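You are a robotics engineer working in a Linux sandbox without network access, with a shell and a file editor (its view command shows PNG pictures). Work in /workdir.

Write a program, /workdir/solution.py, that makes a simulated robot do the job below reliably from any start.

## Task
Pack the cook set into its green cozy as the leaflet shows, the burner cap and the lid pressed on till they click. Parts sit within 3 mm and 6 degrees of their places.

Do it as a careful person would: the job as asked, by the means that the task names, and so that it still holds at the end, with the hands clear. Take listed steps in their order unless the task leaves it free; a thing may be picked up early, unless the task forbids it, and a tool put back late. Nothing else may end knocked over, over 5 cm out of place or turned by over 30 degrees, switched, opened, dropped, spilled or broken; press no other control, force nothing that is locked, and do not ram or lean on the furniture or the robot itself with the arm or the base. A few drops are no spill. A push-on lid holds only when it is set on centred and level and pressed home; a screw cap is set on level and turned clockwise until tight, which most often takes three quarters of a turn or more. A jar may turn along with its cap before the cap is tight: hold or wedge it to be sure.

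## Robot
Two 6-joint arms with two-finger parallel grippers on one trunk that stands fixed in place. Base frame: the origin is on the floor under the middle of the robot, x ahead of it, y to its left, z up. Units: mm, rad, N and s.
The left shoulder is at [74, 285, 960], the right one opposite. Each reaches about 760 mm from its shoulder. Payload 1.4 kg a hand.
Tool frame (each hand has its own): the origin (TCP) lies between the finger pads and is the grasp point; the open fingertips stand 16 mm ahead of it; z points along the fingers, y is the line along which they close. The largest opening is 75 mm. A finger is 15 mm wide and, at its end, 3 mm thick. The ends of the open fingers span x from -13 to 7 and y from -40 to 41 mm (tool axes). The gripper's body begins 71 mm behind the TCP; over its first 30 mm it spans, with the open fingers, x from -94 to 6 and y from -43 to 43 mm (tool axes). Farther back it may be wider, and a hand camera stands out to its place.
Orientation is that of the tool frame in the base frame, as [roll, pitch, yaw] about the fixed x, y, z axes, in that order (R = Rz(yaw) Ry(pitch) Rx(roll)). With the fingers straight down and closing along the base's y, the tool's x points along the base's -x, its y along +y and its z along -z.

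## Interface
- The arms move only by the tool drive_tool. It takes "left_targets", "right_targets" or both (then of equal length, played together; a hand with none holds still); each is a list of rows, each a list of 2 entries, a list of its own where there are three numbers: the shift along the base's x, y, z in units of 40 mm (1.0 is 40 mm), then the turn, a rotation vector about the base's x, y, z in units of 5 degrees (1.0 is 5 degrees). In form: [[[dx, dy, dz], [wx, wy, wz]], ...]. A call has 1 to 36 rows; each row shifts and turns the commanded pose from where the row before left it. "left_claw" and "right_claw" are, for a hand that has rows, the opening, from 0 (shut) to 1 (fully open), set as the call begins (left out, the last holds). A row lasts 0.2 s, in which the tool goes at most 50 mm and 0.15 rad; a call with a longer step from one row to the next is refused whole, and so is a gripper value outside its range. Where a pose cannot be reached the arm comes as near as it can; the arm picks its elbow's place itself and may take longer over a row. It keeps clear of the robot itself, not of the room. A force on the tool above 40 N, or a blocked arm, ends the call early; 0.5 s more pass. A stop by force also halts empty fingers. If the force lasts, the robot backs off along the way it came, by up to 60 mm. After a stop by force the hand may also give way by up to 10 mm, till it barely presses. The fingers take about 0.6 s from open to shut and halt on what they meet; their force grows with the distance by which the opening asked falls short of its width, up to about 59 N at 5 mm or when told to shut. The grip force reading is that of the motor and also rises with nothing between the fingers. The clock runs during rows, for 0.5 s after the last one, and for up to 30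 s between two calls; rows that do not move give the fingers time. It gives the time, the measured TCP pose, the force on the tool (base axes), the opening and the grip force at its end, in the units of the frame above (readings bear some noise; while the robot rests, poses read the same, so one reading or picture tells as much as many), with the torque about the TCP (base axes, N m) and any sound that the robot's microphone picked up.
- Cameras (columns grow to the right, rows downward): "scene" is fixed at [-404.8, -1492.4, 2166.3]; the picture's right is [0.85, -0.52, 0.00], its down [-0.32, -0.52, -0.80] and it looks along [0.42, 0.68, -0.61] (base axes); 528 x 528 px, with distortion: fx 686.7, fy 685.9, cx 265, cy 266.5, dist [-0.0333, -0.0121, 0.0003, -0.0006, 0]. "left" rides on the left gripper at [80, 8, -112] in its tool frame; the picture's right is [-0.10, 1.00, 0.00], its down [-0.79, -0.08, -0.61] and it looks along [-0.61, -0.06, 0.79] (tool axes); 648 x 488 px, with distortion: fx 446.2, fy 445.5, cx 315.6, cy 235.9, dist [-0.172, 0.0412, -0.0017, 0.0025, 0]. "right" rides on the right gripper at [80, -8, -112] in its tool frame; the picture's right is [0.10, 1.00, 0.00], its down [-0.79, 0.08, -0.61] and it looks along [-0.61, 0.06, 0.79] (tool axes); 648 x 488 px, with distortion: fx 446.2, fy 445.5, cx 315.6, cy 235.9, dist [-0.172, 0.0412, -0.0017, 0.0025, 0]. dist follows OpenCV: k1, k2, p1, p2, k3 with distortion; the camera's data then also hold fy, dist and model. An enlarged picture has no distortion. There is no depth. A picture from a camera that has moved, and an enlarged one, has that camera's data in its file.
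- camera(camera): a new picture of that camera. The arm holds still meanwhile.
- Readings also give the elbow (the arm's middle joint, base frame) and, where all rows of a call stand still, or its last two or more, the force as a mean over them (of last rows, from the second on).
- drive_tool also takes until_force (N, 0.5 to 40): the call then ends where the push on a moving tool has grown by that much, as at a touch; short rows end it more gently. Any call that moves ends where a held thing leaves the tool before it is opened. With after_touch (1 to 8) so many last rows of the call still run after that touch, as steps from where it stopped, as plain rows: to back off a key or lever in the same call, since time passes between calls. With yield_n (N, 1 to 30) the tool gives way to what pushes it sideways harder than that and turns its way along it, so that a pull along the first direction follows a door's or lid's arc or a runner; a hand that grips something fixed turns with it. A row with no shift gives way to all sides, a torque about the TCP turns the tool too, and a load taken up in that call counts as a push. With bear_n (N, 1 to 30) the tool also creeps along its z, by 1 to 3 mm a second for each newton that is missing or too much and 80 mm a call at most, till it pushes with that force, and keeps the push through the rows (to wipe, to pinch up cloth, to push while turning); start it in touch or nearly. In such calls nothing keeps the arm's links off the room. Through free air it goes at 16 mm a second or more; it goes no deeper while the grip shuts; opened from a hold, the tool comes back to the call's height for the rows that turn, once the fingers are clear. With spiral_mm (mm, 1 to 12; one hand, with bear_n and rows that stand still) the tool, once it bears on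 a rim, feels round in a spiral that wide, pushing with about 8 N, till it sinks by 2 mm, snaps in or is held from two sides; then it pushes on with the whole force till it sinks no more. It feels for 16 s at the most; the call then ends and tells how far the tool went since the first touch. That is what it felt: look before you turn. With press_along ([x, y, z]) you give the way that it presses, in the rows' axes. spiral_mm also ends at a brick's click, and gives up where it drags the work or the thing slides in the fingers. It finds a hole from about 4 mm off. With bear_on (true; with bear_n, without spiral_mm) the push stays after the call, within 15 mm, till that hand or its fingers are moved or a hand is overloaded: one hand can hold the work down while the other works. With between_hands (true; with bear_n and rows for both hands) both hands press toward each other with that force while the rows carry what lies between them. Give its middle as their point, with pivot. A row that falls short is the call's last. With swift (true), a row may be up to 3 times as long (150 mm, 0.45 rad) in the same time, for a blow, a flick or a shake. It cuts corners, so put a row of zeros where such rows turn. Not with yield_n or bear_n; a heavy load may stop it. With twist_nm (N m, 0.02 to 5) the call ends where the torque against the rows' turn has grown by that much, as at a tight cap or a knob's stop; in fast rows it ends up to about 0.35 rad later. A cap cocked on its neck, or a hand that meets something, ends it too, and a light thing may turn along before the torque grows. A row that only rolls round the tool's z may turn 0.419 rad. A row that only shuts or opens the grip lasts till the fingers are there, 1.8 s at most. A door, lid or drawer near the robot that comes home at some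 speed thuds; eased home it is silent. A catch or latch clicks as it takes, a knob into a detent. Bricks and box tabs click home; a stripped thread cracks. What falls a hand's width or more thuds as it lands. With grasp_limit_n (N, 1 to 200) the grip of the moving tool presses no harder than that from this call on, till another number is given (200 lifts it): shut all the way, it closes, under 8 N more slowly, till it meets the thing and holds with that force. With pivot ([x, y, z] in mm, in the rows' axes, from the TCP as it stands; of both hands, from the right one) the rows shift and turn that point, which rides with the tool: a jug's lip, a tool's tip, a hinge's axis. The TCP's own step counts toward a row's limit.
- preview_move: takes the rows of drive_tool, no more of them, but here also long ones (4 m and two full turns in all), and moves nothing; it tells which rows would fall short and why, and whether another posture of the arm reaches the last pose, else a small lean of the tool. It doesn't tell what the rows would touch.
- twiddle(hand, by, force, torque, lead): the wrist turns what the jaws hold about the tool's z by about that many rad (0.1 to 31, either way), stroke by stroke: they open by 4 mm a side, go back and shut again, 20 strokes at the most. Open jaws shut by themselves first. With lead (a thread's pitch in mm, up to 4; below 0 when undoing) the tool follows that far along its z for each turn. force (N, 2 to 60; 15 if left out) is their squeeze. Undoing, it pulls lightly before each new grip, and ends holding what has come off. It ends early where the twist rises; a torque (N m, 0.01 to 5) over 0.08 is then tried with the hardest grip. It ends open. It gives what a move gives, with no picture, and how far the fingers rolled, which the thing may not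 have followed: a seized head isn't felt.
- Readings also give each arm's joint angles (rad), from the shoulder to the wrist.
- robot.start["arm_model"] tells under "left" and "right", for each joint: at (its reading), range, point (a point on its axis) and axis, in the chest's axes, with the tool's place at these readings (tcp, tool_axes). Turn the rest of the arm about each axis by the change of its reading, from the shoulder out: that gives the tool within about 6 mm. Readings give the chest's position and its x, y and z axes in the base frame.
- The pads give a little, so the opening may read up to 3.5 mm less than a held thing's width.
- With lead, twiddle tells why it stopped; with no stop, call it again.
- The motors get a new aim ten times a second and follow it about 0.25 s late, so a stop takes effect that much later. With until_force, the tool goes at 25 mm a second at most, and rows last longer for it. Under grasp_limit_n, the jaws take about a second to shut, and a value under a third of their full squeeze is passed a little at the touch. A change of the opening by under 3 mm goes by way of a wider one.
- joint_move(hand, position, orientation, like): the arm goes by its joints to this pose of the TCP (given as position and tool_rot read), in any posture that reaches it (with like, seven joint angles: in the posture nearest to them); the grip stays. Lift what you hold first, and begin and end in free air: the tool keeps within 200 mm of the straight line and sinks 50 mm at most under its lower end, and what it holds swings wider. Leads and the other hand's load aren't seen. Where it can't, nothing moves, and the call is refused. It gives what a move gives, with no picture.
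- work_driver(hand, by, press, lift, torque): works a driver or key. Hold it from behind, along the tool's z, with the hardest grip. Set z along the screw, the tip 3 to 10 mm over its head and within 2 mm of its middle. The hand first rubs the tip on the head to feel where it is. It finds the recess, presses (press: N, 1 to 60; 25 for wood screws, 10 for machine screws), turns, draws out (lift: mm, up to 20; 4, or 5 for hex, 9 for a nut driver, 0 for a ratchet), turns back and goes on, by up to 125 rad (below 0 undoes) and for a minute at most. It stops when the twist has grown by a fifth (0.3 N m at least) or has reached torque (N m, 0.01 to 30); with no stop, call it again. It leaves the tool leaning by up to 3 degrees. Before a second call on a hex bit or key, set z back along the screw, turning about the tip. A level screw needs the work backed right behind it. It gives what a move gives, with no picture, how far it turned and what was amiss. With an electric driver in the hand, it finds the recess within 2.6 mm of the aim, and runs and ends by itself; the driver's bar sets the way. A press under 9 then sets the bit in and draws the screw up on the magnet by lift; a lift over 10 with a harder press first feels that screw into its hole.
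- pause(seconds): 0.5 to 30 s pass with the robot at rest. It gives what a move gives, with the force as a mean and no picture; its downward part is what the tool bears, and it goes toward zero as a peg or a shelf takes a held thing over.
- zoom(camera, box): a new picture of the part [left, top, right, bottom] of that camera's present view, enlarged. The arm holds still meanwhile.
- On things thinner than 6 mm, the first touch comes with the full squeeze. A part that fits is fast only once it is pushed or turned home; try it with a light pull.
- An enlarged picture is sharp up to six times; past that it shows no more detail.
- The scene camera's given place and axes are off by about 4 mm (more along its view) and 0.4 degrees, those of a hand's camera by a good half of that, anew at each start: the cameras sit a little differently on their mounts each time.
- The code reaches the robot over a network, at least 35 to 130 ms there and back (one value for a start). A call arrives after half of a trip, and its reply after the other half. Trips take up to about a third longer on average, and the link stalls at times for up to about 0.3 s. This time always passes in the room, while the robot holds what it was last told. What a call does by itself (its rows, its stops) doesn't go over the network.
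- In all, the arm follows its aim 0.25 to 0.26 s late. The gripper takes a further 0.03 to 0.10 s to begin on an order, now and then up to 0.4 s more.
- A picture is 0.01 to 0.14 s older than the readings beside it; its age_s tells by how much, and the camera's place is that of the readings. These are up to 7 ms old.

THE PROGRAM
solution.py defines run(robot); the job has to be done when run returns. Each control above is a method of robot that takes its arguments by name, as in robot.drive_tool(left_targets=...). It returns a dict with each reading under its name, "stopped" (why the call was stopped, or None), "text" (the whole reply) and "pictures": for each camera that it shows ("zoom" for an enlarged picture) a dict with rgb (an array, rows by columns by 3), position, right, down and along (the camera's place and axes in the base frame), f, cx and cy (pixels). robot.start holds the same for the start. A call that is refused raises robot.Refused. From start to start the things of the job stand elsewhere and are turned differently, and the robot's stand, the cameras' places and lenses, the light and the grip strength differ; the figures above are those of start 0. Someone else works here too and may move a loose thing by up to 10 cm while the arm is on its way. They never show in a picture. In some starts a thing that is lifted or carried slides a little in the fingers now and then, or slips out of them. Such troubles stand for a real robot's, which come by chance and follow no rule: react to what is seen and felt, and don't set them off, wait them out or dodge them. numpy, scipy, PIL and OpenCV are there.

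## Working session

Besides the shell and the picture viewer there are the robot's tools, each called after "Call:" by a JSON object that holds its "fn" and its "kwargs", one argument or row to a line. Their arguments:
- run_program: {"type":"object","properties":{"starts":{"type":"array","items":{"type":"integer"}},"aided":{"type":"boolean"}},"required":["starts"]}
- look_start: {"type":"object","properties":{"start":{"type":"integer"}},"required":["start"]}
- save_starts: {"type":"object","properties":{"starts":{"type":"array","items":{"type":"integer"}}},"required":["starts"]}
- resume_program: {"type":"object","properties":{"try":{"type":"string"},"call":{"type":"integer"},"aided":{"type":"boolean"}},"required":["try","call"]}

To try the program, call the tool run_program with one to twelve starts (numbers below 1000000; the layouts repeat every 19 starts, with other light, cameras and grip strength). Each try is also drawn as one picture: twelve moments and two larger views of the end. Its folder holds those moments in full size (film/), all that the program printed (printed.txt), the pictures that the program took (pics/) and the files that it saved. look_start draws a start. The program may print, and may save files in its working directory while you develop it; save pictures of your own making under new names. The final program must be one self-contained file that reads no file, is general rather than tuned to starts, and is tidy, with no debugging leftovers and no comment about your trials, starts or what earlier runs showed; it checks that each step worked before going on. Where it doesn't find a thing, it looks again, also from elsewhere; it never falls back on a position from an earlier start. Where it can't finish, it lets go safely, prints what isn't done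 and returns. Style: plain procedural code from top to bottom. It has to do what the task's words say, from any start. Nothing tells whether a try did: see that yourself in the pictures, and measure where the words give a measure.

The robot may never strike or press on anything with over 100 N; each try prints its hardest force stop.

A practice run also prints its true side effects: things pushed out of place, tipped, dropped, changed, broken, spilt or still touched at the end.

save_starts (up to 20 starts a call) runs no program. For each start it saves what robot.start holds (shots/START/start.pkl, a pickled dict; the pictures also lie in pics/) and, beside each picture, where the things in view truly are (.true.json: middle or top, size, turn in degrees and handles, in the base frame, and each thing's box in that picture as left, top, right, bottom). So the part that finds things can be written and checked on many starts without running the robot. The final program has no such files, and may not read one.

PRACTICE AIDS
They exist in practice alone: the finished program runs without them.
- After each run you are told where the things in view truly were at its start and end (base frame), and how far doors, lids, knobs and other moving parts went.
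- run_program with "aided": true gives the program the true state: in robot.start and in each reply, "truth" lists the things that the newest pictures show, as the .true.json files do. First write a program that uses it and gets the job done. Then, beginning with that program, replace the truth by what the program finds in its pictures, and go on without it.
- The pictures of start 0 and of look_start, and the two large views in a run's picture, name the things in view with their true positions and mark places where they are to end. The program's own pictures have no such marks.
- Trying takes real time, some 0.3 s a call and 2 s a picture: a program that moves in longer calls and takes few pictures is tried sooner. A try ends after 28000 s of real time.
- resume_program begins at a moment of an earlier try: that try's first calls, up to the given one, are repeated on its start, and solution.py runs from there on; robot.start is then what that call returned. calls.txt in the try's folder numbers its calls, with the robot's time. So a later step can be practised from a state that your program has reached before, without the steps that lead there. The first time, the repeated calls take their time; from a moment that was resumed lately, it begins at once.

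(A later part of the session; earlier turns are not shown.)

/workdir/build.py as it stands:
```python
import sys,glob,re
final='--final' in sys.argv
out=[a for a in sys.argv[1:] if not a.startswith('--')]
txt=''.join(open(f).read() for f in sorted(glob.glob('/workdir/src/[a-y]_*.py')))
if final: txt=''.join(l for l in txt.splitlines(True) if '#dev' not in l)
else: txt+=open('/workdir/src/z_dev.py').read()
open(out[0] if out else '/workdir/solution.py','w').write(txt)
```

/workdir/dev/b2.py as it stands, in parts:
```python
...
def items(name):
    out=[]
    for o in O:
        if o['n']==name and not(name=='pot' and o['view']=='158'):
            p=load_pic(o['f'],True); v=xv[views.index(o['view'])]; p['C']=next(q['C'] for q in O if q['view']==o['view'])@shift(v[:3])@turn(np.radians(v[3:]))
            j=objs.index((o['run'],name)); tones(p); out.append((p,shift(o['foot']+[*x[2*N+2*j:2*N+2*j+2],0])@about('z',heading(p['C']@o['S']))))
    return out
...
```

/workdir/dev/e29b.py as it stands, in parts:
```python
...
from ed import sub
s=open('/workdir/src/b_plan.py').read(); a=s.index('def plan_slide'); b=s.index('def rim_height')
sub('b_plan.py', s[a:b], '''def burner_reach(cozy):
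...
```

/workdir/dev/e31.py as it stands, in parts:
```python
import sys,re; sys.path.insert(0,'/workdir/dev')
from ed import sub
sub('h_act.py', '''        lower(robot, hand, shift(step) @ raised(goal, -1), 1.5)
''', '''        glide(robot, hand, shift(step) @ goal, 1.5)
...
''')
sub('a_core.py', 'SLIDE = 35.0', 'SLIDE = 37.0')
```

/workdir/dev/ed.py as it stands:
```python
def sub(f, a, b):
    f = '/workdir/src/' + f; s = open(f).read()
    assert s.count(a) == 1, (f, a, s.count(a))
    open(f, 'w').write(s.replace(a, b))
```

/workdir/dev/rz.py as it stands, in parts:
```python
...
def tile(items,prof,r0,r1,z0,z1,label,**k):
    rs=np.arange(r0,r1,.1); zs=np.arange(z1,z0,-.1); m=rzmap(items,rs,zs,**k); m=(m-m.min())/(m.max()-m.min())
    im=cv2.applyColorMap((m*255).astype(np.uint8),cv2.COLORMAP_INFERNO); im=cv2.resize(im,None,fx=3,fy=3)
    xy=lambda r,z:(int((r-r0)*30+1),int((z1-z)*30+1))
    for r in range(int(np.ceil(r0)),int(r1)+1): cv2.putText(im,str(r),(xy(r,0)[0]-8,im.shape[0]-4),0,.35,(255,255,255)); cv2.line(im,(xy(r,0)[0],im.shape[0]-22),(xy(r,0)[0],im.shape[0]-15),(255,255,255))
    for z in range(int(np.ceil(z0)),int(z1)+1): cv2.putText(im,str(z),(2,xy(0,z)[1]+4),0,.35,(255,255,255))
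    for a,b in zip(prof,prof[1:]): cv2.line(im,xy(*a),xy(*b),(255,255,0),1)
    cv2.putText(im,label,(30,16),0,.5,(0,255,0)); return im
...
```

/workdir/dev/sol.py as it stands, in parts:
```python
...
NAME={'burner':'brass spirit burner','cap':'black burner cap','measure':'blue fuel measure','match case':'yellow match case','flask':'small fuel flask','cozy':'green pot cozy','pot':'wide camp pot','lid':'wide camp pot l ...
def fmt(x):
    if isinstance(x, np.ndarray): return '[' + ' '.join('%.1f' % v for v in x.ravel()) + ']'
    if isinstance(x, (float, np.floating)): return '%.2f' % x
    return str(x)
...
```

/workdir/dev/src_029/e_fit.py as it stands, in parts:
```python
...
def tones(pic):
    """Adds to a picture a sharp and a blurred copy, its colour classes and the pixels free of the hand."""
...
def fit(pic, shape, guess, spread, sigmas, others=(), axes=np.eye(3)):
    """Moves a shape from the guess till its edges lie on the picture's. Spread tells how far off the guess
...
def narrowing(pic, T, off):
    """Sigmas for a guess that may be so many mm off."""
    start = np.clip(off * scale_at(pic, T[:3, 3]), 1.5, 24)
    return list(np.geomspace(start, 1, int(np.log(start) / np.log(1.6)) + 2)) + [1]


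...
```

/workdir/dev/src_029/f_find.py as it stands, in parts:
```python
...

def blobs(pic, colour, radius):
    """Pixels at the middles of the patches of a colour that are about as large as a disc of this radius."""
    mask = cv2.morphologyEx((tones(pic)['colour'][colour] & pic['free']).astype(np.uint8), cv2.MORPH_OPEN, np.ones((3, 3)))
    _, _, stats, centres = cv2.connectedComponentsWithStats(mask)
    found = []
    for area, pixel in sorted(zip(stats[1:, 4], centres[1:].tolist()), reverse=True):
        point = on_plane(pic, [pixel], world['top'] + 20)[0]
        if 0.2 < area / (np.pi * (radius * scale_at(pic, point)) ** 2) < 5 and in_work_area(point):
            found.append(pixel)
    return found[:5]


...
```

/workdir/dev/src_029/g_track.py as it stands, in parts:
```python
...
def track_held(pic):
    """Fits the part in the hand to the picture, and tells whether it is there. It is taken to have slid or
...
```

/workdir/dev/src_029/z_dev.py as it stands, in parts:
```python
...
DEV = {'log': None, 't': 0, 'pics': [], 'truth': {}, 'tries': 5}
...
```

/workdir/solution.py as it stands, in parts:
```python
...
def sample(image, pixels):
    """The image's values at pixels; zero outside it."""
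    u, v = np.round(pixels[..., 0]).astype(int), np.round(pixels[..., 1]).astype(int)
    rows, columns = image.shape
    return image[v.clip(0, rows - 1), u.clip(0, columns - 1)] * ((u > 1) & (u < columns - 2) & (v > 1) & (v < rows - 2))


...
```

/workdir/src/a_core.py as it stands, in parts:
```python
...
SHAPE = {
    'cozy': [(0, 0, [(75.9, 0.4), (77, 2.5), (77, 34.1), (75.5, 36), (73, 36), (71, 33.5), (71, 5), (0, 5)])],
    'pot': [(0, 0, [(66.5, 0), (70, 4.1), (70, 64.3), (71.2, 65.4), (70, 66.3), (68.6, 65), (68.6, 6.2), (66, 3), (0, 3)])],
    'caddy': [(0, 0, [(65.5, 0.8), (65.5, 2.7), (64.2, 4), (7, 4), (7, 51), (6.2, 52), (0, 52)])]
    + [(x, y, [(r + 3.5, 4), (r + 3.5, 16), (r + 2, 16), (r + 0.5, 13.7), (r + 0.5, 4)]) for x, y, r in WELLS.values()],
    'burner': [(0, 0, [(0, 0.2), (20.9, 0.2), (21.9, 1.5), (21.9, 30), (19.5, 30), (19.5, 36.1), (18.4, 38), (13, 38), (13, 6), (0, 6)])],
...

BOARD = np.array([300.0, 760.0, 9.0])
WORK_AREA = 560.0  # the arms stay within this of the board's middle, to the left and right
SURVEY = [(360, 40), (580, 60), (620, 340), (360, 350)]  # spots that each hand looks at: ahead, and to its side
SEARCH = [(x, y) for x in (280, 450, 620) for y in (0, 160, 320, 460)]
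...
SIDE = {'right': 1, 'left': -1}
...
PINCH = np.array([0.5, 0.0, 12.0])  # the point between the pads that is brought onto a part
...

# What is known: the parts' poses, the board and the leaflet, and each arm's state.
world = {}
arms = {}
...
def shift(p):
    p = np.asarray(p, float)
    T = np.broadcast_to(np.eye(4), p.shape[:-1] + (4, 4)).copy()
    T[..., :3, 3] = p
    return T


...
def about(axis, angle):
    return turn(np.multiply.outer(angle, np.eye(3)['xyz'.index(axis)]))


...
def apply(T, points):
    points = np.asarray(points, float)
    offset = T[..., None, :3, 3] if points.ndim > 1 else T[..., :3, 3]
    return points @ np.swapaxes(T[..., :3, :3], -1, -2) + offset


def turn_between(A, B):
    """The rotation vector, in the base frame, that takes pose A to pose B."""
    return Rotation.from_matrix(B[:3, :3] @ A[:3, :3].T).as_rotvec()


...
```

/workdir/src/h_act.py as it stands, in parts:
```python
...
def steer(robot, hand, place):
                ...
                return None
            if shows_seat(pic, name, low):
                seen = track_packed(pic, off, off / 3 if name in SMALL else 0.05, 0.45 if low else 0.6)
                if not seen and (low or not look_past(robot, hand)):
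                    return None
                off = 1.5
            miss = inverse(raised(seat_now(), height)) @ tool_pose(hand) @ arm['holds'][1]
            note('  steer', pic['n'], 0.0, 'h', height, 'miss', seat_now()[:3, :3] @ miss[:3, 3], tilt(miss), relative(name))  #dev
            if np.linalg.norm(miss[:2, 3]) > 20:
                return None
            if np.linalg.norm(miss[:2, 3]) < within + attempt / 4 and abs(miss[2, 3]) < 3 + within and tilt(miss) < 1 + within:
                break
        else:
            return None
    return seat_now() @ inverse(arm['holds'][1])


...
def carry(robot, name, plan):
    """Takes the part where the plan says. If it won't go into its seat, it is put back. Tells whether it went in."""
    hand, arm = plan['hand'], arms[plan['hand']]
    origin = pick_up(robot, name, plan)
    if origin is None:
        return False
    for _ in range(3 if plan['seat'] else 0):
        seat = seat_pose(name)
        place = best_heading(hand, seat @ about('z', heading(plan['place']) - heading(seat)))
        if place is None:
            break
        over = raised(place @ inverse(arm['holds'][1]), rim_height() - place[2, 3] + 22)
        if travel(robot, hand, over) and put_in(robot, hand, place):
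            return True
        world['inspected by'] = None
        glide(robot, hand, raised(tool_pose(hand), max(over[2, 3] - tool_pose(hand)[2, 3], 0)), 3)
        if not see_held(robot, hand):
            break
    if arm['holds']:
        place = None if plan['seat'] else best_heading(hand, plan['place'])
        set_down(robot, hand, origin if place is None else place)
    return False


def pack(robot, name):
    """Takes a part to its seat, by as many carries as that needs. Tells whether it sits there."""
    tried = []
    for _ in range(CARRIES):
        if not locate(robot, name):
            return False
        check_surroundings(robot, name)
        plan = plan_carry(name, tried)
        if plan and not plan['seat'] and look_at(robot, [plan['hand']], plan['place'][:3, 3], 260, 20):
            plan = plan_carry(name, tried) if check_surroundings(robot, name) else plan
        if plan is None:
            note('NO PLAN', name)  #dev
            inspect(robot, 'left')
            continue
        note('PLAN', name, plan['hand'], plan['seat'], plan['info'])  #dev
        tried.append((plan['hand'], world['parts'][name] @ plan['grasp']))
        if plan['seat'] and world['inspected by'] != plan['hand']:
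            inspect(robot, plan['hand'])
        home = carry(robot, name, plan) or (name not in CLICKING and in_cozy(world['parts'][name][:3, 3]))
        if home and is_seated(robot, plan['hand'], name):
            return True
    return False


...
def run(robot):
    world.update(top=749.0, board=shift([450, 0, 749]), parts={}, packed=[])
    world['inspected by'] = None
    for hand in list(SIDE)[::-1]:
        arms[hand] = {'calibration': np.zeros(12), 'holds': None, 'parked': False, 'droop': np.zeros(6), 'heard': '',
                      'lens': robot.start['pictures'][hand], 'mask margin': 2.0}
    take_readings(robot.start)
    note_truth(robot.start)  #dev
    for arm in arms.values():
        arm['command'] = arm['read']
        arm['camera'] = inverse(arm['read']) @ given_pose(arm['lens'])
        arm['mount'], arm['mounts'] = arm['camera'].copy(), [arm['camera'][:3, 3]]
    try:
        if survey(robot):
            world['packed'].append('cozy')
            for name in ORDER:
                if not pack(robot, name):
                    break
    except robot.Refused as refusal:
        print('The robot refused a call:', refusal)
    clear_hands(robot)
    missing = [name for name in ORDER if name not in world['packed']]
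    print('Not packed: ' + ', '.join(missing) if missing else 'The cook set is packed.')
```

```bash
cd /workdir; cat > dev/e32.py <<'E'
import sys,re; sys.path.insert(0,'/workdir/dev')
from ed import sub
s=open('/workdir/src/b_plan.py').read()
for m in list(re.finditer(r"(    return \{'hand'.*\n.*'seat': (?:False|best == 0)),\n +'info': (.*),  #dev\n +\}\n",s)):
    sub('b_plan.py', m[0], "    DEV['info'] = "+m[2]+"  #dev\n"+m[1]+"}\n")
sub('h_act.py',"plan['seat'], plan['info'])","plan['seat'], DEV['info'])")
sub('h_act.py',"""    world.update(top=749.0, board=shift([450, 0, 749]), parts={}, packed=[])
    world['inspected by'] = None
""","""    world.update(top=BENCH[2], board=shift(BENCH), parts={}, packed=[], inspector=None)
""")
sub('a_core.py',"BOARD = np.array([300.0, 760.0, 9.0])\n","BOARD = np.array([300.0, 760.0, 9.0])\nBENCH = (450.0, 0.0, 749.0)  # what the first looks are aimed by, till the board has been measured\n")
for f in ('g_track.py','h_act.py'):
    p='/workdir/src/'+f; t=open(p).read().replace("'inspected by'","'inspector'"); open(p,'w').write(t)
sub('a_core.py',"# What is known: the parts' poses, the board and the leaflet, and each arm's state.\n",
"# What is known. World: the board's top, the poses of the board, the leaflet and the parts, which parts are packed,\n# and the hand that last inspected those. Arms: each one's calibration, camera, last command and load.\n")
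E
python3 dev/e32.py; python3 build.py --final; awk 'length>124 {print FILENAME":"FNR": "length": "$0}' solution.py | cut -c1-200
```

```text
solution.py:29: 138:     'burner': [(0, 0, [(0, 0.2), (20.9, 0.2), (21.9, 1.5), (21.9, 30), (19.5, 30), (19.5, 36.1), (18.4, 38), (13, 38), (13, 6), (0, 6)])],
solution.py:348: 127:             covered |= hidden(SHAPE[other], np.tile(apply(local, points), (len(eyes), 1)), np.repeat(apply(local, eyes), 3, 0))
solution.py:407: 128:     tools = shift(centre) @ about('z', np.arctan2(start[1, 2], start[0, 2]) + skews) @ about('y', np.pi - leans) @ shift(-PINCH)
solution.py:434: 132:         alike = np.clip((np.trace(apart, axis1=-2, axis2=-1) - 3.5) / 0.5, 0, 1) * (np.linalg.norm(apart[..., :3, 3], axis=-1) < 35)
solution.py:532: 128:         rows = [[((B - A)[:3, 3] / 40).tolist(), (np.degrees(turn_between(A, B)) / 5).tolist()] for A, B in zip(path, path[1:])]
solution.py:578: 126:         upright = [readings_for(hand, np.array([T] + line(T, raised(T, max(height - T[2, 3], 0)), 5))) for T in (start, goal)]
solution.py:930: 130:             points.append(np.c_[cx + (r0 + s * (r1 - r0)) * np.cos(a), cy + (r0 + s * (r1 - r0)) * np.sin(a), z0 + s * (z1 - z0)])
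solution.py:996: 132:     v, u = np.nonzero(cv2.Canny((gx * 1000).astype(np.int16), (gy * 1000).astype(np.int16), 70, 140, L2gradient=True) * pic['free'])
solution.py:1128: 129:     grid = np.stack(np.meshgrid(np.arange(100, 850, 3.0), np.arange(-750, 750, 3.0), [world['top']], indexing='ij'), -1)[:, :, 0]
solution.py:1137: 126:         cover = cv2.blur(cv2.warpAffine(evidence, spin, evidence.shape[::-1]), (int(BOARD[1] / 3) | 1, int(BOARD[0] / 3) | 1),
solution.py:1157: 137:         light = sample(cv2.GaussianBlur(np.log(tones(pic)['sharp'][..., 2]), (0, 0), 4) * pic['free'], pixels).reshape(len(poses), -1, 2)
solution.py:1201: 125:     green = cv2.morphologyEx((tones(pic)['colour']['green'] & pic['free']).astype(np.uint8), cv2.MORPH_OPEN, np.ones((3, 3)))
solution.py:1377: 127:                 after = fit(pic, shape, before, (play, play, 0.05, 0.01, 0.01, 2 * play), narrowing(pic, before, play), hiding)
solution.py:1553: 132:         fits = [fit(pic, SHAPE[name], shift(offset) @ parts[name], (8, 8, 3, 1, 1, 3), narrowing(pic, planned, 1.5 + first), hiding)
solution.py:1678: 125:             if not low and not (track_held(pic) and np.linalg.norm(turn_between(held, arm['holds'][1]) * [1, 1, 0.5]) < 0.1):
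solution.py:1688: 127:             if np.linalg.norm(miss[:2, 3]) < within + attempt / 4 and abs(miss[2, 3]) < 3 + within and tilt(miss) < 1 + within:
```

```bash
cd /workdir; cat > dev/e33.py <<'E'
import sys,re; sys.path.insert(0,'/workdir/dev')
from ed import sub
sub('a_core.py',"(19.5, 36.1), (18.4, 38), (13, 38), (13, 6), (0, 6)])],","(19.5, 36.1), (18.4, 38),\n                       (13, 38), (13, 6), (0, 6)])],")
sub('b_plan.py',"np.tile(apply(local, points), (len(eyes), 1)), np.repeat(","np.tile(apply(local, points), (len(eyes), 1)),\n                              np.repeat(")
sub('b_plan.py',"""    tools = shift(centre) @ about('z', np.arctan2(start[1, 2], start[0, 2]) + skews) @ about('y', np.pi - leans) @ shift(-PINCH)
""","""    bearing = np.arctan2(start[1, 2], start[0, 2])
    tools = shift(centre) @ about('z', bearing + skews) @ about('y', np.pi - leans) @ shift(-PINCH)
""")
sub('b_plan.py',"""0, 1) * (np.linalg.norm(apart[..., :3, 3], axis=-1) < 35)
        pick[list(SIDE).index(hand)] += 2 * alike
""","""0, 1)
        pick[list(SIDE).index(hand)] += 2 * alike * (np.linalg.norm(apart[..., :3, 3], axis=-1) < 35)
""")
sub('c_move.py',"/ 5).tolist()] for A, B in zip(path, path[1:])]","/ 5).tolist()]\n                for A, B in zip(path, path[1:])]")
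sub('c_move.py',", 0)), 5))) for T in (start, goal)]",", 0)), 5)))\n                   for T in (start, goal)]")
sub('e_fit.py',"""            points.append(np.c_[cx + (r0 + s * (r1 - r0)) * np.cos(a), cy + (r0 + s * (r1 - r0)) * np.sin(a), z0 + s * (z1 - z0)])
""","""            r, z = r0 + s * (r1 - r0), z0 + s * (z1 - z0)
            points.append(np.c_[cx + r * np.cos(a), cy + r * np.sin(a), z])
""")
sub('f_find.py',"""    v, u = np.nonzero(cv2.Canny((gx * 1000).astype(np.int16), (gy * 1000).astype(np.int16), 70, 140, L2gradient=True) * pic['free'])
""","""    outlines = cv2.Canny((gx * 1000).astype(np.int16), (gy * 1000).astype(np.int16), 70, 140, L2gradient=True)
    v, u = np.nonzero(outlines * pic['free'])
""")
sub('f_find.py',"""    grid = np.stack(np.meshgrid(np.arange(100, 850, 3.0), np.arange(-750, 750, 3.0), [world['top']], indexing='ij'), -1)[:, :, 0]
""","""    xs, ys = np.arange(100, 850, 3.0), np.arange(-750, 750, 3.0)
    grid = np.stack(np.meshgrid(xs, ys, [world['top']], indexing='ij'), -1)[:, :, 0]
""")
sub('f_find.py',"""        cover = cv2.blur(cv2.warpAffine(evidence, spin, evidence.shape[::-1]), (int(BOARD[1] / 3) | 1, int(BOARD[0] / 3) | 1),
                         borderType=cv2.BORDER_CONSTANT)
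""","""        cover = cv2.blur(cv2.warpAffine(evidence, spin, evidence.shape[::-1]),
                         (int(BOARD[1] / 3) | 1, int(BOARD[0] / 3) | 1), borderType=cv2.BORDER_CONSTANT)
""")
sub('f_find.py',"""        light = sample(cv2.GaussianBlur(np.log(tones(pic)['sharp'][..., 2]), (0, 0), 4) * pic['free'], pixels).reshape(len(poses), -1, 2)
""","""        image = cv2.GaussianBlur(np.log(tones(pic)['sharp'][..., 2]), (0, 0), 4) * pic['free']
        light = sample(image, pixels).reshape(len(poses), -1, 2)
""")
sub('f_find.py',"""    mask = cv2.morphologyEx((tones(pic)['colour'][colour] & pic['free']).astype(np.uint8), cv2.MORPH_OPEN, np.ones((3, 3)))
    _, _, stats, centres = cv2.connectedComponentsWithStats(mask)
""","""    _, _, stats, centres = cv2.connectedComponentsWithStats(patches(pic, colour))
""")
sub('f_find.py',"""def blobs(pic, colour, radius):""","""def patches(pic, colour):
    \"\"\"A mask of the pixels of a colour, without specks.\"\"\"
    mask = (tones(pic)['colour'][colour] & pic['free']).astype(np.uint8)
    return cv2.morphologyEx(mask, cv2.MORPH_OPEN, np.ones((3, 3)))


def blobs(pic, colour, radius):""")
sub('f_find.py',"""    green = cv2.morphologyEx((tones(pic)['colour']['green'] & pic['free']).astype(np.uint8), cv2.MORPH_OPEN, np.ones((3, 3)))
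    patch = max(cv2.findContours(green, cv2.RETR_EXTERNAL, cv2.CHAIN_APPROX_NONE)[0], key=cv2.contourArea, default=[])
""","""    contours = cv2.findContours(patches(pic, 'green'), cv2.RETR_EXTERNAL, cv2.CHAIN_APPROX_NONE)[0]
    patch = max(contours, key=cv2.contourArea, default=[])
""")
sub('g_track.py',"""                after = fit(pic, shape, before, (play, play, 0.05, 0.01, 0.01, 2 * play), narrowing(pic, before, play), hiding)
""","""                spread = (play, play, 0.05, 0.01, 0.01, 2 * play)
                after = fit(pic, shape, before, spread, narrowing(pic, before, play), hiding)
""")
sub('h_act.py',"""        fits = [fit(pic, SHAPE[name], shift(offset) @ parts[name], (8, 8, 3, 1, 1, 3), narrowing(pic, planned, 1.5 + first), hiding)
                for offset in offsets]
""","""        sigmas = narrowing(pic, planned, 1.5 + first)
        fits = [fit(pic, SHAPE[name], guess, (8, 8, 3, 1, 1, 3), sigmas, hiding) for guess in shift(offsets) @ parts[name]]
""")
sub('h_act.py',"""            if not low and not (track_held(pic) and np.linalg.norm(turn_between(held, arm['holds'][1]) * [1, 1, 0.5]) < 0.1):
                return None
""","""            if not low and not track_held(pic):
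                return None
            if np.linalg.norm(turn_between(held, arm['holds'][1]) * [1, 1, 0.5]) > 0.1:
                return None
""")
sub('h_act.py',"""            if np.linalg.norm(miss[:2, 3]) > 20:
                return None
            if np.linalg.norm(miss[:2, 3]) < within + attempt / 4 and abs""","""            aside = np.linalg.norm(miss[:2, 3])
            if aside > 20:
                return None
            if aside < within + attempt / 4 and abs""")
E
python3 dev/e33.py; python3 build.py --final; awk 'length>124' solution.py | wc -l; python3 -c "import ast;ast.parse(open('/workdir/solution.py').read())"; grep -n "note\|DEV\|#dev" solution.py; rm -rf dev/src_032; cp -r src dev/src_032; cp solution.py dev/final_032.py
```

```text
0
```

Call:
{"fn": "run_program", "kwargs": {
  "starts": [208,209,210,211,212,213,214,215,216,217,218,219]
}}

```text
start 208: the program ran to its end; ended at 949 s after 454 calls; force stops 0; side effects: none; picture: runs/032_start208/film.png
truly, at the start (base frame, mm): wide camp pot middle [404.0, 336.0, 782.0], turned -133.0 degrees; orange caddy middle [645.0, -206.0, 775.0], turned 21.0 degrees; brass spirit burner middle [587.0, 276.0, 768.0], turned 178.0 degrees; small fuel flask middle [500.0, -241.0, 774.0], turned 2.0 degrees; blue fuel measure middle [389.0, 12.0, 770.0], turned 24.0 degrees; yellow match case middle [342.0, -183.0, 751.0], turned 84.0 degrees; black burner cap middle [441.0, -267.0, 752.0], turned -98.0 degrees; wide camp pot lid middle [687.0, 462.0, 759.0], turned -164.0 degrees; cook set board middle [529.0, 130.0, 744.0], turned -90.0 degrees; green pot cozy middle [554.0, 130.0, 767.0], turned -90.0 degrees; teal pack towel middle [565.0, -612.0, 761.0]
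truly, at the end (base frame, mm): wide camp pot middle [529.0, 112.0, 787.0], turned -113.0 degrees; orange caddy middle [531.0, 113.0, 783.0], turned -89.0 degrees; brass spirit burner middle [530.0, 148.0, 780.0], turned 121.0 degrees; yellow match case middle [489.0, 102.0, 787.0], turned 154.0 degrees; wide camp pot lid middle [529.0, 112.0, 827.0], turned -146.0 degrees; cook set board middle [529.0, 130.0, 744.0], turned -90.0 degrees; green pot cozy middle [528.0, 112.0, 767.0], turned -92.0 degrees; teal pack towel middle [565.0, -612.0, 761.0]
The cook set is packed.

start 209: the program ran to its end; ended at 935 s after 447 calls; force stops 0; side effects: none; picture: runs/032_start209/film.png
truly, at the start (base frame, mm): wide camp pot middle [474.0, 205.0, 782.0], turned -90.0 degrees; orange caddy middle [411.0, -207.0, 775.0], turned 88.0 degrees; brass spirit burner middle [531.0, -277.0, 768.0], turned -41.0 degrees; small fuel flask middle [414.0, 47.0, 774.0], turned 64.0 degrees; blue fuel measure middle [453.0, -325.0, 770.0], turned 58.0 degrees; yellow match case middle [354.0, -107.0, 751.0], turned -90.0 degrees; black burner cap middle [747.0, -238.0, 747.0], turned 26.0 degrees; wide camp pot lid middle [565.0, 413.0, 761.0], turned -24.0 degrees; cook set board middle [529.0, 30.0, 744.0], turned -90.0 degrees; green pot cozy middle [554.0, 30.0, 767.0], turned -90.0 degrees
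truly, at the end (base frame, mm): wide camp pot middle [556.0, 27.0, 787.0], turned -146.0 degrees; orange caddy middle [557.0, 27.0, 783.0], turned -90.0 degrees; brass spirit burner middle [557.0, 63.0, 780.0], turned 9.0 degrees; yellow match case middle [516.0, 18.0, 787.0], turned -58.0 degrees; black burner cap middle [557.0, 63.0, 798.0], turned 76.0 degrees; wide camp pot lid middle [556.0, 27.0, 827.0], turned -50.0 degrees
The cook set is packed.

start 210: the program ran to its end; ended at 684 s after 329 calls; force stops 0; side effects: none; picture: runs/032_start210/film.png
truly, at the start (base frame, mm): wide camp pot middle [324.0, 205.0, 782.0], turned -90.0 degrees; orange caddy middle [311.0, -141.0, 775.0], turned 10.0 degrees; brass spirit burner middle [413.0, -340.0, 768.0], turned 124.0 degrees; small fuel flask middle [292.0, -15.0, 774.0], turned -131.0 degrees; blue fuel measure middle [677.0, -198.0, 761.0], turned -171.0 degrees; yellow match case middle [244.0, -268.0, 774.0], turned -14.0 degrees; black burner cap middle [414.0, -263.0, 756.0], turned 169.0 degrees; wide camp pot lid middle [405.0, 394.0, 761.0], turned 27.0 degrees; green pot cozy middle [404.0, 30.0, 767.0], turned -90.0 degrees; cook set board middle [379.0, 30.0, 744.0], turned -90.0 degrees; cook set leaflet middle [668.0, 114.0, 873.0], turned -85.0 degrees
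truly, at the end (base frame, mm): wide camp pot middle [407.0, 29.0, 787.0], turned -56.0 degrees; orange caddy middle [407.0, 29.0, 783.0], turned -90.0 degrees; yellow match case middle [366.0, 18.0, 787.0], turned -89.0 degrees; wide camp pot lid middle [407.0, 29.0, 827.0], turned -63.0 degrees; green pot cozy middle [406.0, 29.0, 767.0], turned -90.0 degrees; cook set board middle [379.0, 30.0, 744.0], turned -90.0 degrees
The cook set is packed.

start 211: the program ran to its end; ended at 778 s after 381 calls; force stops 0; side effects: none; picture: runs/032_start211/film.png
truly, at the start (base frame, mm): wide camp pot middle [399.0, 297.0, 782.0], turned -47.0 degrees; orange caddy middle [421.0, -86.0, 775.0], turned 10.0 degrees; brass spirit burner middle [364.0, 42.0, 768.0], turned -59.0 degrees; small fuel flask middle [660.0, -176.0, 765.0], turned 125.0 degrees; blue fuel measure middle [349.0, -223.0, 770.0], turned 108.0 degrees; yellow match case middle [361.0, -272.0, 774.0], turned -51.0 degrees; black burner cap middle [542.0, -94.0, 756.0], turned 167.0 degrees; wide camp pot lid middle [608.0, 421.0, 760.0], turned 103.0 degrees; cook set board middle [479.0, 80.0, 744.0], turned -90.0 degrees; green pot cozy middle [504.0, 80.0, 767.0], turned -90.0 degrees; teal pack towel middle [515.0, -662.0, 761.0]
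truly, at the end (base frame, mm): wide camp pot middle [507.0, 81.0, 787.0], turned -19.0 degrees; orange caddy middle [509.0, 80.0, 783.0], turned -90.0 degrees; brass spirit burner middle [509.0, 116.0, 780.0], turned -83.0 degrees; yellow match case middle [467.0, 71.0, 787.0], turned 23.0 degrees; black burner cap middle [509.0, 116.0, 798.0], turned -135.0 degrees; wide camp pot lid middle [507.0, 81.0, 827.0], turned 60.0 degrees; cook set board middle [479.0, 80.0, 744.0], turned -90.0 degrees; green pot cozy middle [506.0, 81.0, 767.0], turned -90.0 degrees; teal pack towel middle [515.0, -662.0, 761.0]
The cook set is packed.

start 212: the program ran to its end; ended at 932 s after 451 calls; force stops 0; side effects: none; picture: runs/032_start212/film.png
truly, at the start (base frame, mm): wide camp pot middle [377.0, 255.0, 782.0], turned -107.0 degrees; orange caddy middle [434.0, -150.0, 775.0], turned -90.0 degrees; brass spirit burner middle [550.0, -135.0, 768.0], turned 95.0 degrees; small fuel flask middle [451.0, -279.0, 774.0], turned 93.0 degrees; blue fuel measure middle [301.0, -73.0, 761.0], turned -30.0 degrees; yellow match case middle [660.0, -230.0, 751.0], turned -97.0 degrees; black burner cap middle [377.0, 45.0, 756.0], turned -178.0 degrees; wide camp pot lid middle [629.0, 384.0, 758.0], turned 93.0 degrees; cook set board middle [479.0, 30.0, 744.0], turned -90.0 degrees; green pot cozy middle [504.0, 30.0, 767.0], turned -90.0 degrees; teal pack towel middle [515.0, -712.0, 761.0]
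truly, at the end (base frame, mm): wide camp pot middle [507.0, 29.0, 787.0], turned -79.0 degrees; orange caddy middle [508.0, 29.0, 783.0], turned -91.0 degrees; brass spirit burner middle [509.0, 66.0, 780.0], turned 174.0 degrees; blue fuel measure middle [504.0, -15.0, 782.0], turned -11.0 degrees; yellow match case middle [466.0, 20.0, 787.0], turned 152.0 degrees; black burner cap middle [509.0, 66.0, 798.0], turned 129.0 degrees; wide camp pot lid middle [507.0, 29.0, 827.0], turned 69.0 degrees
The cook set is packed.

start 213: the program ran to its end; ended at 644 s after 316 calls; force stops 0; side effects: none; picture: runs/032_start213/film.png
truly, at the start (base frame, mm): wide camp pot middle [333.0, 342.0, 782.0], turned -98.0 degrees; orange caddy middle [330.0, -61.0, 775.0], turned 78.0 degrees; brass spirit burner middle [460.0, 14.0, 768.0], turned -177.0 degrees; small fuel flask middle [537.0, -89.0, 774.0], turned 68.0 degrees; blue fuel measure middle [488.0, -217.0, 770.0], turned -147.0 degrees; yellow match case middle [559.0, 90.0, 774.0], turned 101.0 degrees; black burner cap middle [295.0, 80.0, 756.0], turned 134.0 degrees; wide camp pot lid middle [528.0, 448.0, 761.0], turned 74.0 degrees; green pot cozy middle [454.0, 130.0, 767.0], turned -90.0 degrees; cook set board middle [429.0, 130.0, 744.0], turned -90.0 degrees; cook set leaflet middle [700.0, 120.0, 873.0], turned -93.0 degrees
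truly, at the end (base frame, mm): wide camp pot middle [457.0, 130.0, 787.0], turned -68.0 degrees; orange caddy middle [458.0, 131.0, 783.0], turned -90.0 degrees; brass spirit burner middle [459.0, 167.0, 780.0], turned -177.0 degrees; yellow match case middle [417.0, 120.0, 787.0], turned 158.0 degrees; wide camp pot lid middle [457.0, 130.0, 827.0], turned 41.0 degrees; cook set board middle [429.0, 130.0, 744.0], turned -90.0 degrees; green pot cozy middle [456.0, 130.0, 767.0], turned -90.0 degrees; teal pack towel middle [465.0, -612.0, 761.0]
The cook set is packed.

start 214: the program ran to its end; ended at 813 s after 389 calls; force stops 0; side effects: none; picture: runs/032_start214/film.png
truly, at the start (base frame, mm): wide camp pot middle [368.0, 202.0, 782.0], turned -78.0 degrees; orange caddy middle [354.0, -340.0, 775.0], turned 90.0 degrees; brass spirit burner middle [645.0, -228.0, 764.0], turned 172.0 degrees; small fuel flask middle [588.0, -312.0, 774.0], turned -39.0 degrees; blue fuel measure middle [299.0, -276.0, 753.0], turned -79.0 degrees; yellow match case middle [370.0, -17.0, 774.0], turned 92.0 degrees; black burner cap middle [507.0, -313.0, 756.0], turned -168.0 degrees; wide camp pot lid middle [602.0, 352.0, 761.0], turned -58.0 degrees; cook set board middle [479.0, 30.0, 744.0], turned -90.0 degrees; green pot cozy middle [504.0, 30.0, 767.0], turned -90.0 degrees
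truly, at the end (base frame, mm): wide camp pot middle [508.0, 29.0, 787.0], turned -149.0 degrees; orange caddy middle [509.0, 30.0, 783.0], turned -91.0 degrees; brass spirit burner middle [510.0, 66.0, 780.0], turned -136.0 degrees; yellow match case middle [466.0, 21.0, 787.0], turned 168.0 degrees; black burner cap middle [510.0, 66.0, 798.0], turned -65.0 degrees; wide camp pot lid middle [508.0, 29.0, 827.0], turned -94.0 degrees; cook set board middle [479.0, 30.0, 744.0], turned -90.0 degrees; green pot cozy middle [507.0, 29.0, 767.0], turned -90.0 degrees
The cook set is packed.

start 215: the program ran to its end; ended at 683 s after 340 calls; force stops 0; side effects: none; picture: runs/032_start215/film.png
truly, at the start (base frame, mm): wide camp pot middle [374.0, 205.0, 782.0], turned -90.0 degrees; orange caddy middle [383.0, -173.0, 775.0], turned -26.0 degrees; brass spirit burner middle [551.0, -223.0, 768.0], turned 168.0 degrees; small fuel flask middle [258.0, -171.0, 765.0], turned 44.0 degrees; blue fuel measure middle [363.0, -310.0, 770.0], turned -148.0 degrees; yellow match case middle [465.0, -313.0, 774.0], turned 41.0 degrees; black burner cap middle [569.0, -394.0, 747.0], turned 72.0 degrees; wide camp pot lid middle [494.0, 387.0, 761.0], turned 11.0 degrees; cook set board middle [429.0, 30.0, 744.0], turned -90.0 degrees; green pot cozy middle [454.0, 30.0, 767.0], turned -90.0 degrees
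truly, at the end (base frame, mm): wide camp pot middle [458.0, 28.0, 787.0], turned -152.0 degrees; orange caddy middle [459.0, 28.0, 783.0], turned -90.0 degrees; brass spirit burner middle [459.0, 64.0, 780.0], turned -136.0 degrees; wide camp pot lid middle [458.0, 28.0, 827.0], turned -31.0 degrees; cook set board middle [429.0, 30.0, 744.0], turned -90.0 degrees; green pot cozy middle [457.0, 30.0, 767.0], turned -91.0 degrees
The cook set is packed.

start 216: the program ran to its end; ended at 934 s after 457 calls; force stops 0; side effects: none; picture: runs/032_start216/film.png
truly, at the start (base frame, mm): wide camp pot middle [474.0, 255.0, 782.0], turned -90.0 degrees; orange caddy middle [484.0, -100.0, 775.0], turned -90.0 degrees; brass spirit burner middle [458.0, -287.0, 768.0], turned 135.0 degrees; small fuel flask middle [629.0, -207.0, 774.0], turned -73.0 degrees; blue fuel measure middle [345.0, 29.0, 753.0], turned 88.0 degrees; yellow match case middle [559.0, -203.0, 774.0], turned -13.0 degrees; black burner cap middle [565.0, -302.0, 755.0], turned 96.0 degrees; wide camp pot lid middle [659.0, 430.0, 759.0], turned -120.0 degrees; cook set board middle [529.0, 80.0, 744.0], turned -90.0 degrees; green pot cozy middle [554.0, 80.0, 767.0], turned -90.0 degrees; teal pack towel middle [565.0, -662.0, 761.0]
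truly, at the end (base frame, mm): wide camp pot middle [521.0, 70.0, 787.0], turned -112.0 degrees; orange caddy middle [522.0, 71.0, 783.0], turned -92.0 degrees; brass spirit burner middle [524.0, 107.0, 780.0], turned -90.0 degrees; small fuel flask middle [560.0, 51.0, 787.0], turned -64.0 degrees; blue fuel measure middle [517.0, 27.0, 782.0], turned -111.0 degrees; yellow match case middle [480.0, 63.0, 787.0], turned -2.0 degrees; black burner cap middle [524.0, 107.0, 798.0], turned -144.0 degrees; wide camp pot lid middle [521.0, 70.0, 827.0], turned -91.0 degrees; green pot cozy middle [521.0, 71.0, 767.0], turned -90.0 degrees; cook set board middle [529.0, 80.0, 744.0], turned -90.0 degrees
The cook set is packed.

start 217: the program ran to its end; ended at 729 s after 364 calls; force stops 0; side effects: none; picture: runs/032_start217/film.png
truly, at the start (base frame, mm): wide camp pot middle [357.0, 161.0, 782.0], turned -112.0 degrees; orange caddy middle [492.0, -207.0, 775.0], turned -81.0 degrees; brass spirit burner middle [372.0, -68.0, 768.0], turned -153.0 degrees; small fuel flask middle [370.0, -155.0, 774.0], turned 98.0 degrees; blue fuel measure middle [441.0, -368.0, 770.0], turned -32.0 degrees; yellow match case middle [598.0, -285.0, 774.0], turned -17.0 degrees; black burner cap middle [308.0, -271.0, 751.0], turned 26.0 degrees; wide camp pot lid middle [506.0, 366.0, 761.0], turned -4.0 degrees; cook set board middle [479.0, -20.0, 744.0], turned -90.0 degrees; green pot cozy middle [504.0, -20.0, 767.0], turned -90.0 degrees
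truly, at the end (base frame, mm): wide camp pot middle [509.0, -22.0, 787.0], turned -142.0 degrees; orange caddy middle [510.0, -21.0, 783.0], turned -90.0 degrees; brass spirit burner middle [511.0, 14.0, 780.0], turned -58.0 degrees; yellow match case middle [468.0, -31.0, 787.0], turned -4.0 degrees; black burner cap middle [511.0, 14.0, 798.0], turned 143.0 degrees; wide camp pot lid middle [509.0, -22.0, 827.0], turned -40.0 degrees
The cook set is packed.

start 218: the program ran to its end; ended at 726 s after 360 calls; force stops 0; side effects: none; picture: runs/032_start218/film.png
truly, at the start (base frame, mm): wide camp pot middle [374.0, 105.0, 782.0], turned -90.0 degrees; orange caddy middle [407.0, -251.0, 775.0], turned -19.0 degrees; brass spirit burner middle [516.0, -469.0, 764.0], turned -78.0 degrees; small fuel flask middle [368.0, -373.0, 774.0], turned -90.0 degrees; blue fuel measure middle [324.0, -445.0, 770.0], turned -173.0 degrees; yellow match case middle [548.0, -328.0, 774.0], turned 174.0 degrees; black burner cap middle [262.0, -290.0, 752.0], turned 98.0 degrees; wide camp pot lid middle [473.0, 291.0, 761.0], turned 75.0 degrees; cook set board middle [429.0, -70.0, 744.0], turned -90.0 degrees; green pot cozy middle [454.0, -70.0, 767.0], turned -90.0 degrees
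truly, at the end (base frame, mm): wide camp pot middle [460.0, -70.0, 787.0], turned -121.0 degrees; orange caddy middle [461.0, -70.0, 783.0], turned -90.0 degrees; brass spirit burner middle [460.0, -34.0, 780.0], turned 52.0 degrees; yellow match case middle [419.0, -80.0, 787.0], turned -170.0 degrees; black burner cap middle [460.0, -34.0, 798.0], turned -24.0 degrees; wide camp pot lid middle [460.0, -70.0, 827.0], turned -6.0 degrees; cook set board middle [429.0, -70.0, 744.0], turned -90.0 degrees; green pot cozy middle [458.0, -70.0, 767.0], turned -90.0 degrees
The cook set is packed.

start 219: the program ran to its end; ended at 817 s after 393 calls; force stops 0; side effects: none; picture: runs/032_start219/film.png
truly, at the start (base frame, mm): wide camp pot middle [431.0, 398.0, 782.0], turned -105.0 degrees; orange caddy middle [369.0, -104.0, 775.0], turned 104.0 degrees; brass spirit burner middle [599.0, -153.0, 768.0], turned 138.0 degrees; small fuel flask middle [581.0, -266.0, 774.0], turned 59.0 degrees; blue fuel measure middle [377.0, 92.0, 770.0], turned 175.0 degrees; yellow match case middle [494.0, -275.0, 774.0], turned 134.0 degrees; black burner cap middle [366.0, -257.0, 756.0], turned -177.0 degrees; wide camp pot lid middle [645.0, 409.0, 759.0], turned 130.0 degrees; cook set board middle [479.0, 80.0, 744.0], turned -90.0 degrees; green pot cozy middle [504.0, 80.0, 767.0], turned -90.0 degrees; teal pack towel middle [515.0, -662.0, 761.0]
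truly, at the end (base frame, mm): wide camp pot middle [508.0, 79.0, 787.0], turned -136.0 degrees; orange caddy middle [509.0, 80.0, 783.0], turned -90.0 degrees; brass spirit burner middle [509.0, 116.0, 780.0], turned -108.0 degrees; yellow match case middle [467.0, 70.0, 787.0], turned -173.0 degrees; black burner cap middle [509.0, 116.0, 798.0], turned 168.0 degrees; wide camp pot lid middle [508.0, 79.0, 827.0], turned 108.0 degrees; cook set board middle [479.0, 80.0, 744.0], turned -90.0 degrees; green pot cozy middle [508.0, 80.0, 767.0], turned -91.0 degrees; teal pack towel middle [515.0, -662.0, 761.0]
The cook set is packed.
```

```bash
cd /workdir; tail -5 runs/032_start208/calls.txt | cut -c1-250; grep -c . runs/032_start208/calls.txt; grep -i "snap\|heard" runs/032_start208/calls.txt | cut -c1-200| head; ls runs/032_start208 ; ls runs/032_start208/pics | tail -30 | tr '\n' ' '; cat runs/032_start208/printed.txt
```

```text
450 944.0 s drive_tool
451 944.1 s zoom
452 944.4 s zoom
453 945.5 s drive_tool
454 949.1 s drive_tool
454
calls.txt
film
film.png
pics
printed.txt
solution.py
453_zoom.json 453_zoom.png 462_zoom.json 462_zoom.png 463_left.json 463_left.png 466_zoom.json 466_zoom.png 468_zoom.json 468_zoom.png 471_zoom.json 471_zoom.png 476_zoom.json 476_zoom.png 478_left.json 478_left.png 480_left.json 480_left.png 482_left.json 482_left.png 484_left.json 484_left.png 486_left.json 486_left.png 488_left.json 488_left.png 500_zoom.json 500_zoom.png 501_zoom.json 501_zoom.png The cook set is packed.
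```

```bash
cd /workdir; cat > dev/open.py <<'E'
import sys,glob,cv2,numpy as np
ims=[]
for run in sorted(glob.glob('/workdir/runs/%s_start*'%sys.argv[1])):
    fs=sorted(glob.glob(run+'/pics/*_zoom.png'),key=lambda f:int(f.split('/')[-1].split('_')[0]))[::-1]
    for f in fs[:30]:
        im=cv2.imread(f); b,g,r=np.log(im.astype(float)+6).transpose(2,0,1); a,c=r-g,g-b
        orange=((a>.5)&(c>.3)); n=orange.mean(); ys,xs=np.nonzero(orange)
        if n>0.02 and abs(xs.mean()-324)<90 and abs(ys.mean()-244)<110 and xs.std()<110: break
    ims.append(cv2.putText(cv2.resize(im[::-1,::-1].copy(),(480,360)),run.split('start')[1]+' '+f.split('/')[-1][:3],(4,24),0,.8,(255,0,255),2))
ims+=[ims[0]*0]*(-len(ims)%4)
cv2.imwrite('/workdir/m.png',np.vstack([np.hstack(ims[i:i+4]) for i in range(0,len(ims),4)]))
E
python3 dev/open.py 032
```

```text
(no output)
```

View /workdir/m.png

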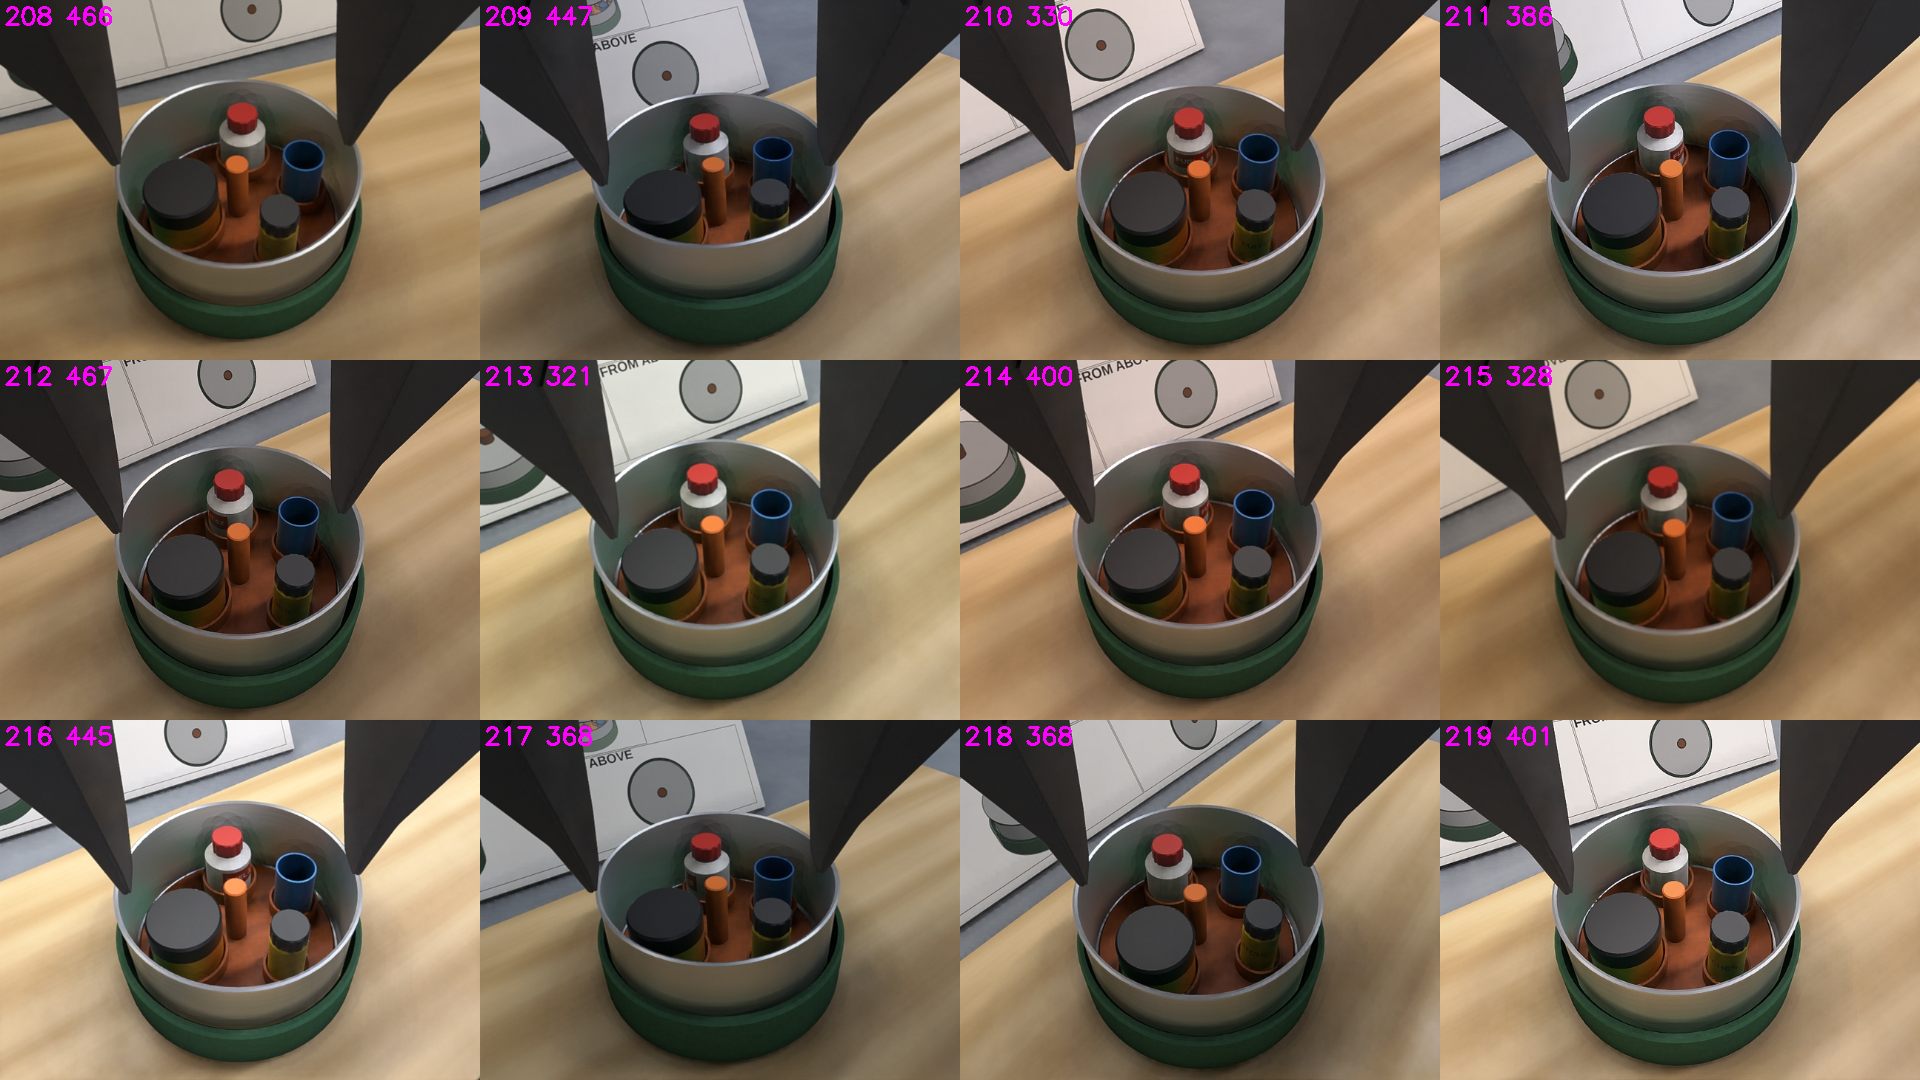

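```bash
cd /workdir; export OMP_NUM_THREADS=1; cat > dev/s16.py <<'E'
import sys,glob,re; sys.path.insert(0,'/workdir/dev')
from sol import *
rows={}
for run in sorted(sum([glob.glob('/workdir/runs/%s_start*'%r) for r in sys.argv[1:]],[])):
    L=open(run+'/log.txt').read()
    if 'seated? lid' not in L: continue
    first=None
    for name,n in dict((m[1],int(m[2])) for m in re.finditer(r'seated\? (\D+) (\d+) ',L)).items():
        tr={}
        for k in (n-1,n): tr.update(pickle.load(open('%s/p/%03d.pkl'%(run,k),'rb'))['truth'])
        c=lambda x:np.array(tr[NAME[x]]['centre'][:2],float) if NAME[x] in tr else np.full(2,np.nan)
        y=lambda x:tr[NAME[x]]['yaw']+90 if NAME[x] in tr else np.nan
        if first is None: first=prev=c('cozy')
        rows.setdefault(name,[]).append(np.r_[c('cozy')-prev,c('pot')-c('cozy'),(c('caddy')-c('pot')) if name!='pot' else [0,0],(c('caddy')-c('cozy')) if name!='pot' else [0,0],y('caddy') if name!='pot' else 0,y('cozy')]); prev=c('cozy')
print('after      cozy moved | pot-cozy | caddy-pot | caddy-cozy | caddy yaw, cozy yaw')
for name,r in rows.items():
    r=np.array(r); print('%-10s'%name,len(r),'mean',fmt(np.nanmean(r,0)),'sd',fmt(np.nanstd(r,0)),'rms caddy-cozy %.2f'%np.sqrt(np.nanmean((r[:,6:8]**2).sum(1))))
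E
python3 build.py dev/sol.py; python3 dev/s16.py 027 028 029 2>&1 | grep -v Warn
```

```text
after      cozy moved | pot-cozy | caddy-pot | caddy-cozy | caddy yaw, cozy yaw
pot        35 mean [0.0 0.0 0.5 0.0 0.0 0.0 0.0 0.0 0.0 0.4] sd [0.0 0.0 0.7 0.6 0.0 0.0 0.0 0.0 0.0 1.2] rms caddy-cozy 0.00
caddy      35 mean [0.2 0.0 0.8 0.0 0.7 -0.2 1.5 -0.1 0.2 0.3] sd [0.4 0.3 0.7 0.7 0.8 0.9 0.8 1.0 0.5 1.3] rms caddy-cozy 2.01
burner     35 mean [0.0 -0.0 0.9 0.1 0.9 0.0 1.9 0.1 -0.2 0.3] sd [0.2 0.2 0.5 0.6 0.7 0.8 0.9 1.0 0.7 1.3] rms caddy-cozy 2.29
cap        35 mean [0.0 -0.0 0.9 0.0 0.7 -0.3 1.6 -0.2 -0.4 0.3] sd [0.3 0.2 0.4 0.8 0.8 1.0 0.8 1.4 0.9 1.3] rms caddy-cozy 2.29
match case 35 mean [0.1 0.1 0.9 0.0 0.9 -0.2 1.9 -0.2 -0.4 0.3] sd [0.3 0.2 0.5 0.7 0.8 1.0 0.7 1.2 1.0 1.3] rms caddy-cozy 2.35
measure    35 mean [0.0 -0.0 1.0 0.0 1.1 -0.0 2.1 0.0 -0.1 0.3] sd [0.0 0.2 0.4 0.7 0.6 0.9 0.7 1.1 1.0 1.3] rms caddy-cozy 2.45
flask      35 mean [0.0 -0.0 1.0 0.0 1.2 -0.1 2.2 -0.1 -0.0 0.4] sd [0.2 0.2 0.5 0.8 0.7 0.8 0.7 0.9 1.0 1.3] rms caddy-cozy 2.49
lid        35 mean [1.1 -0.3 0.7 0.0 1.3 -0.1 1.9 -0.0 0.1 0.3] sd [0.8 0.5 0.5 0.7 0.6 0.9 0.8 0.8 1.1 1.3] rms caddy-cozy 2.25
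```

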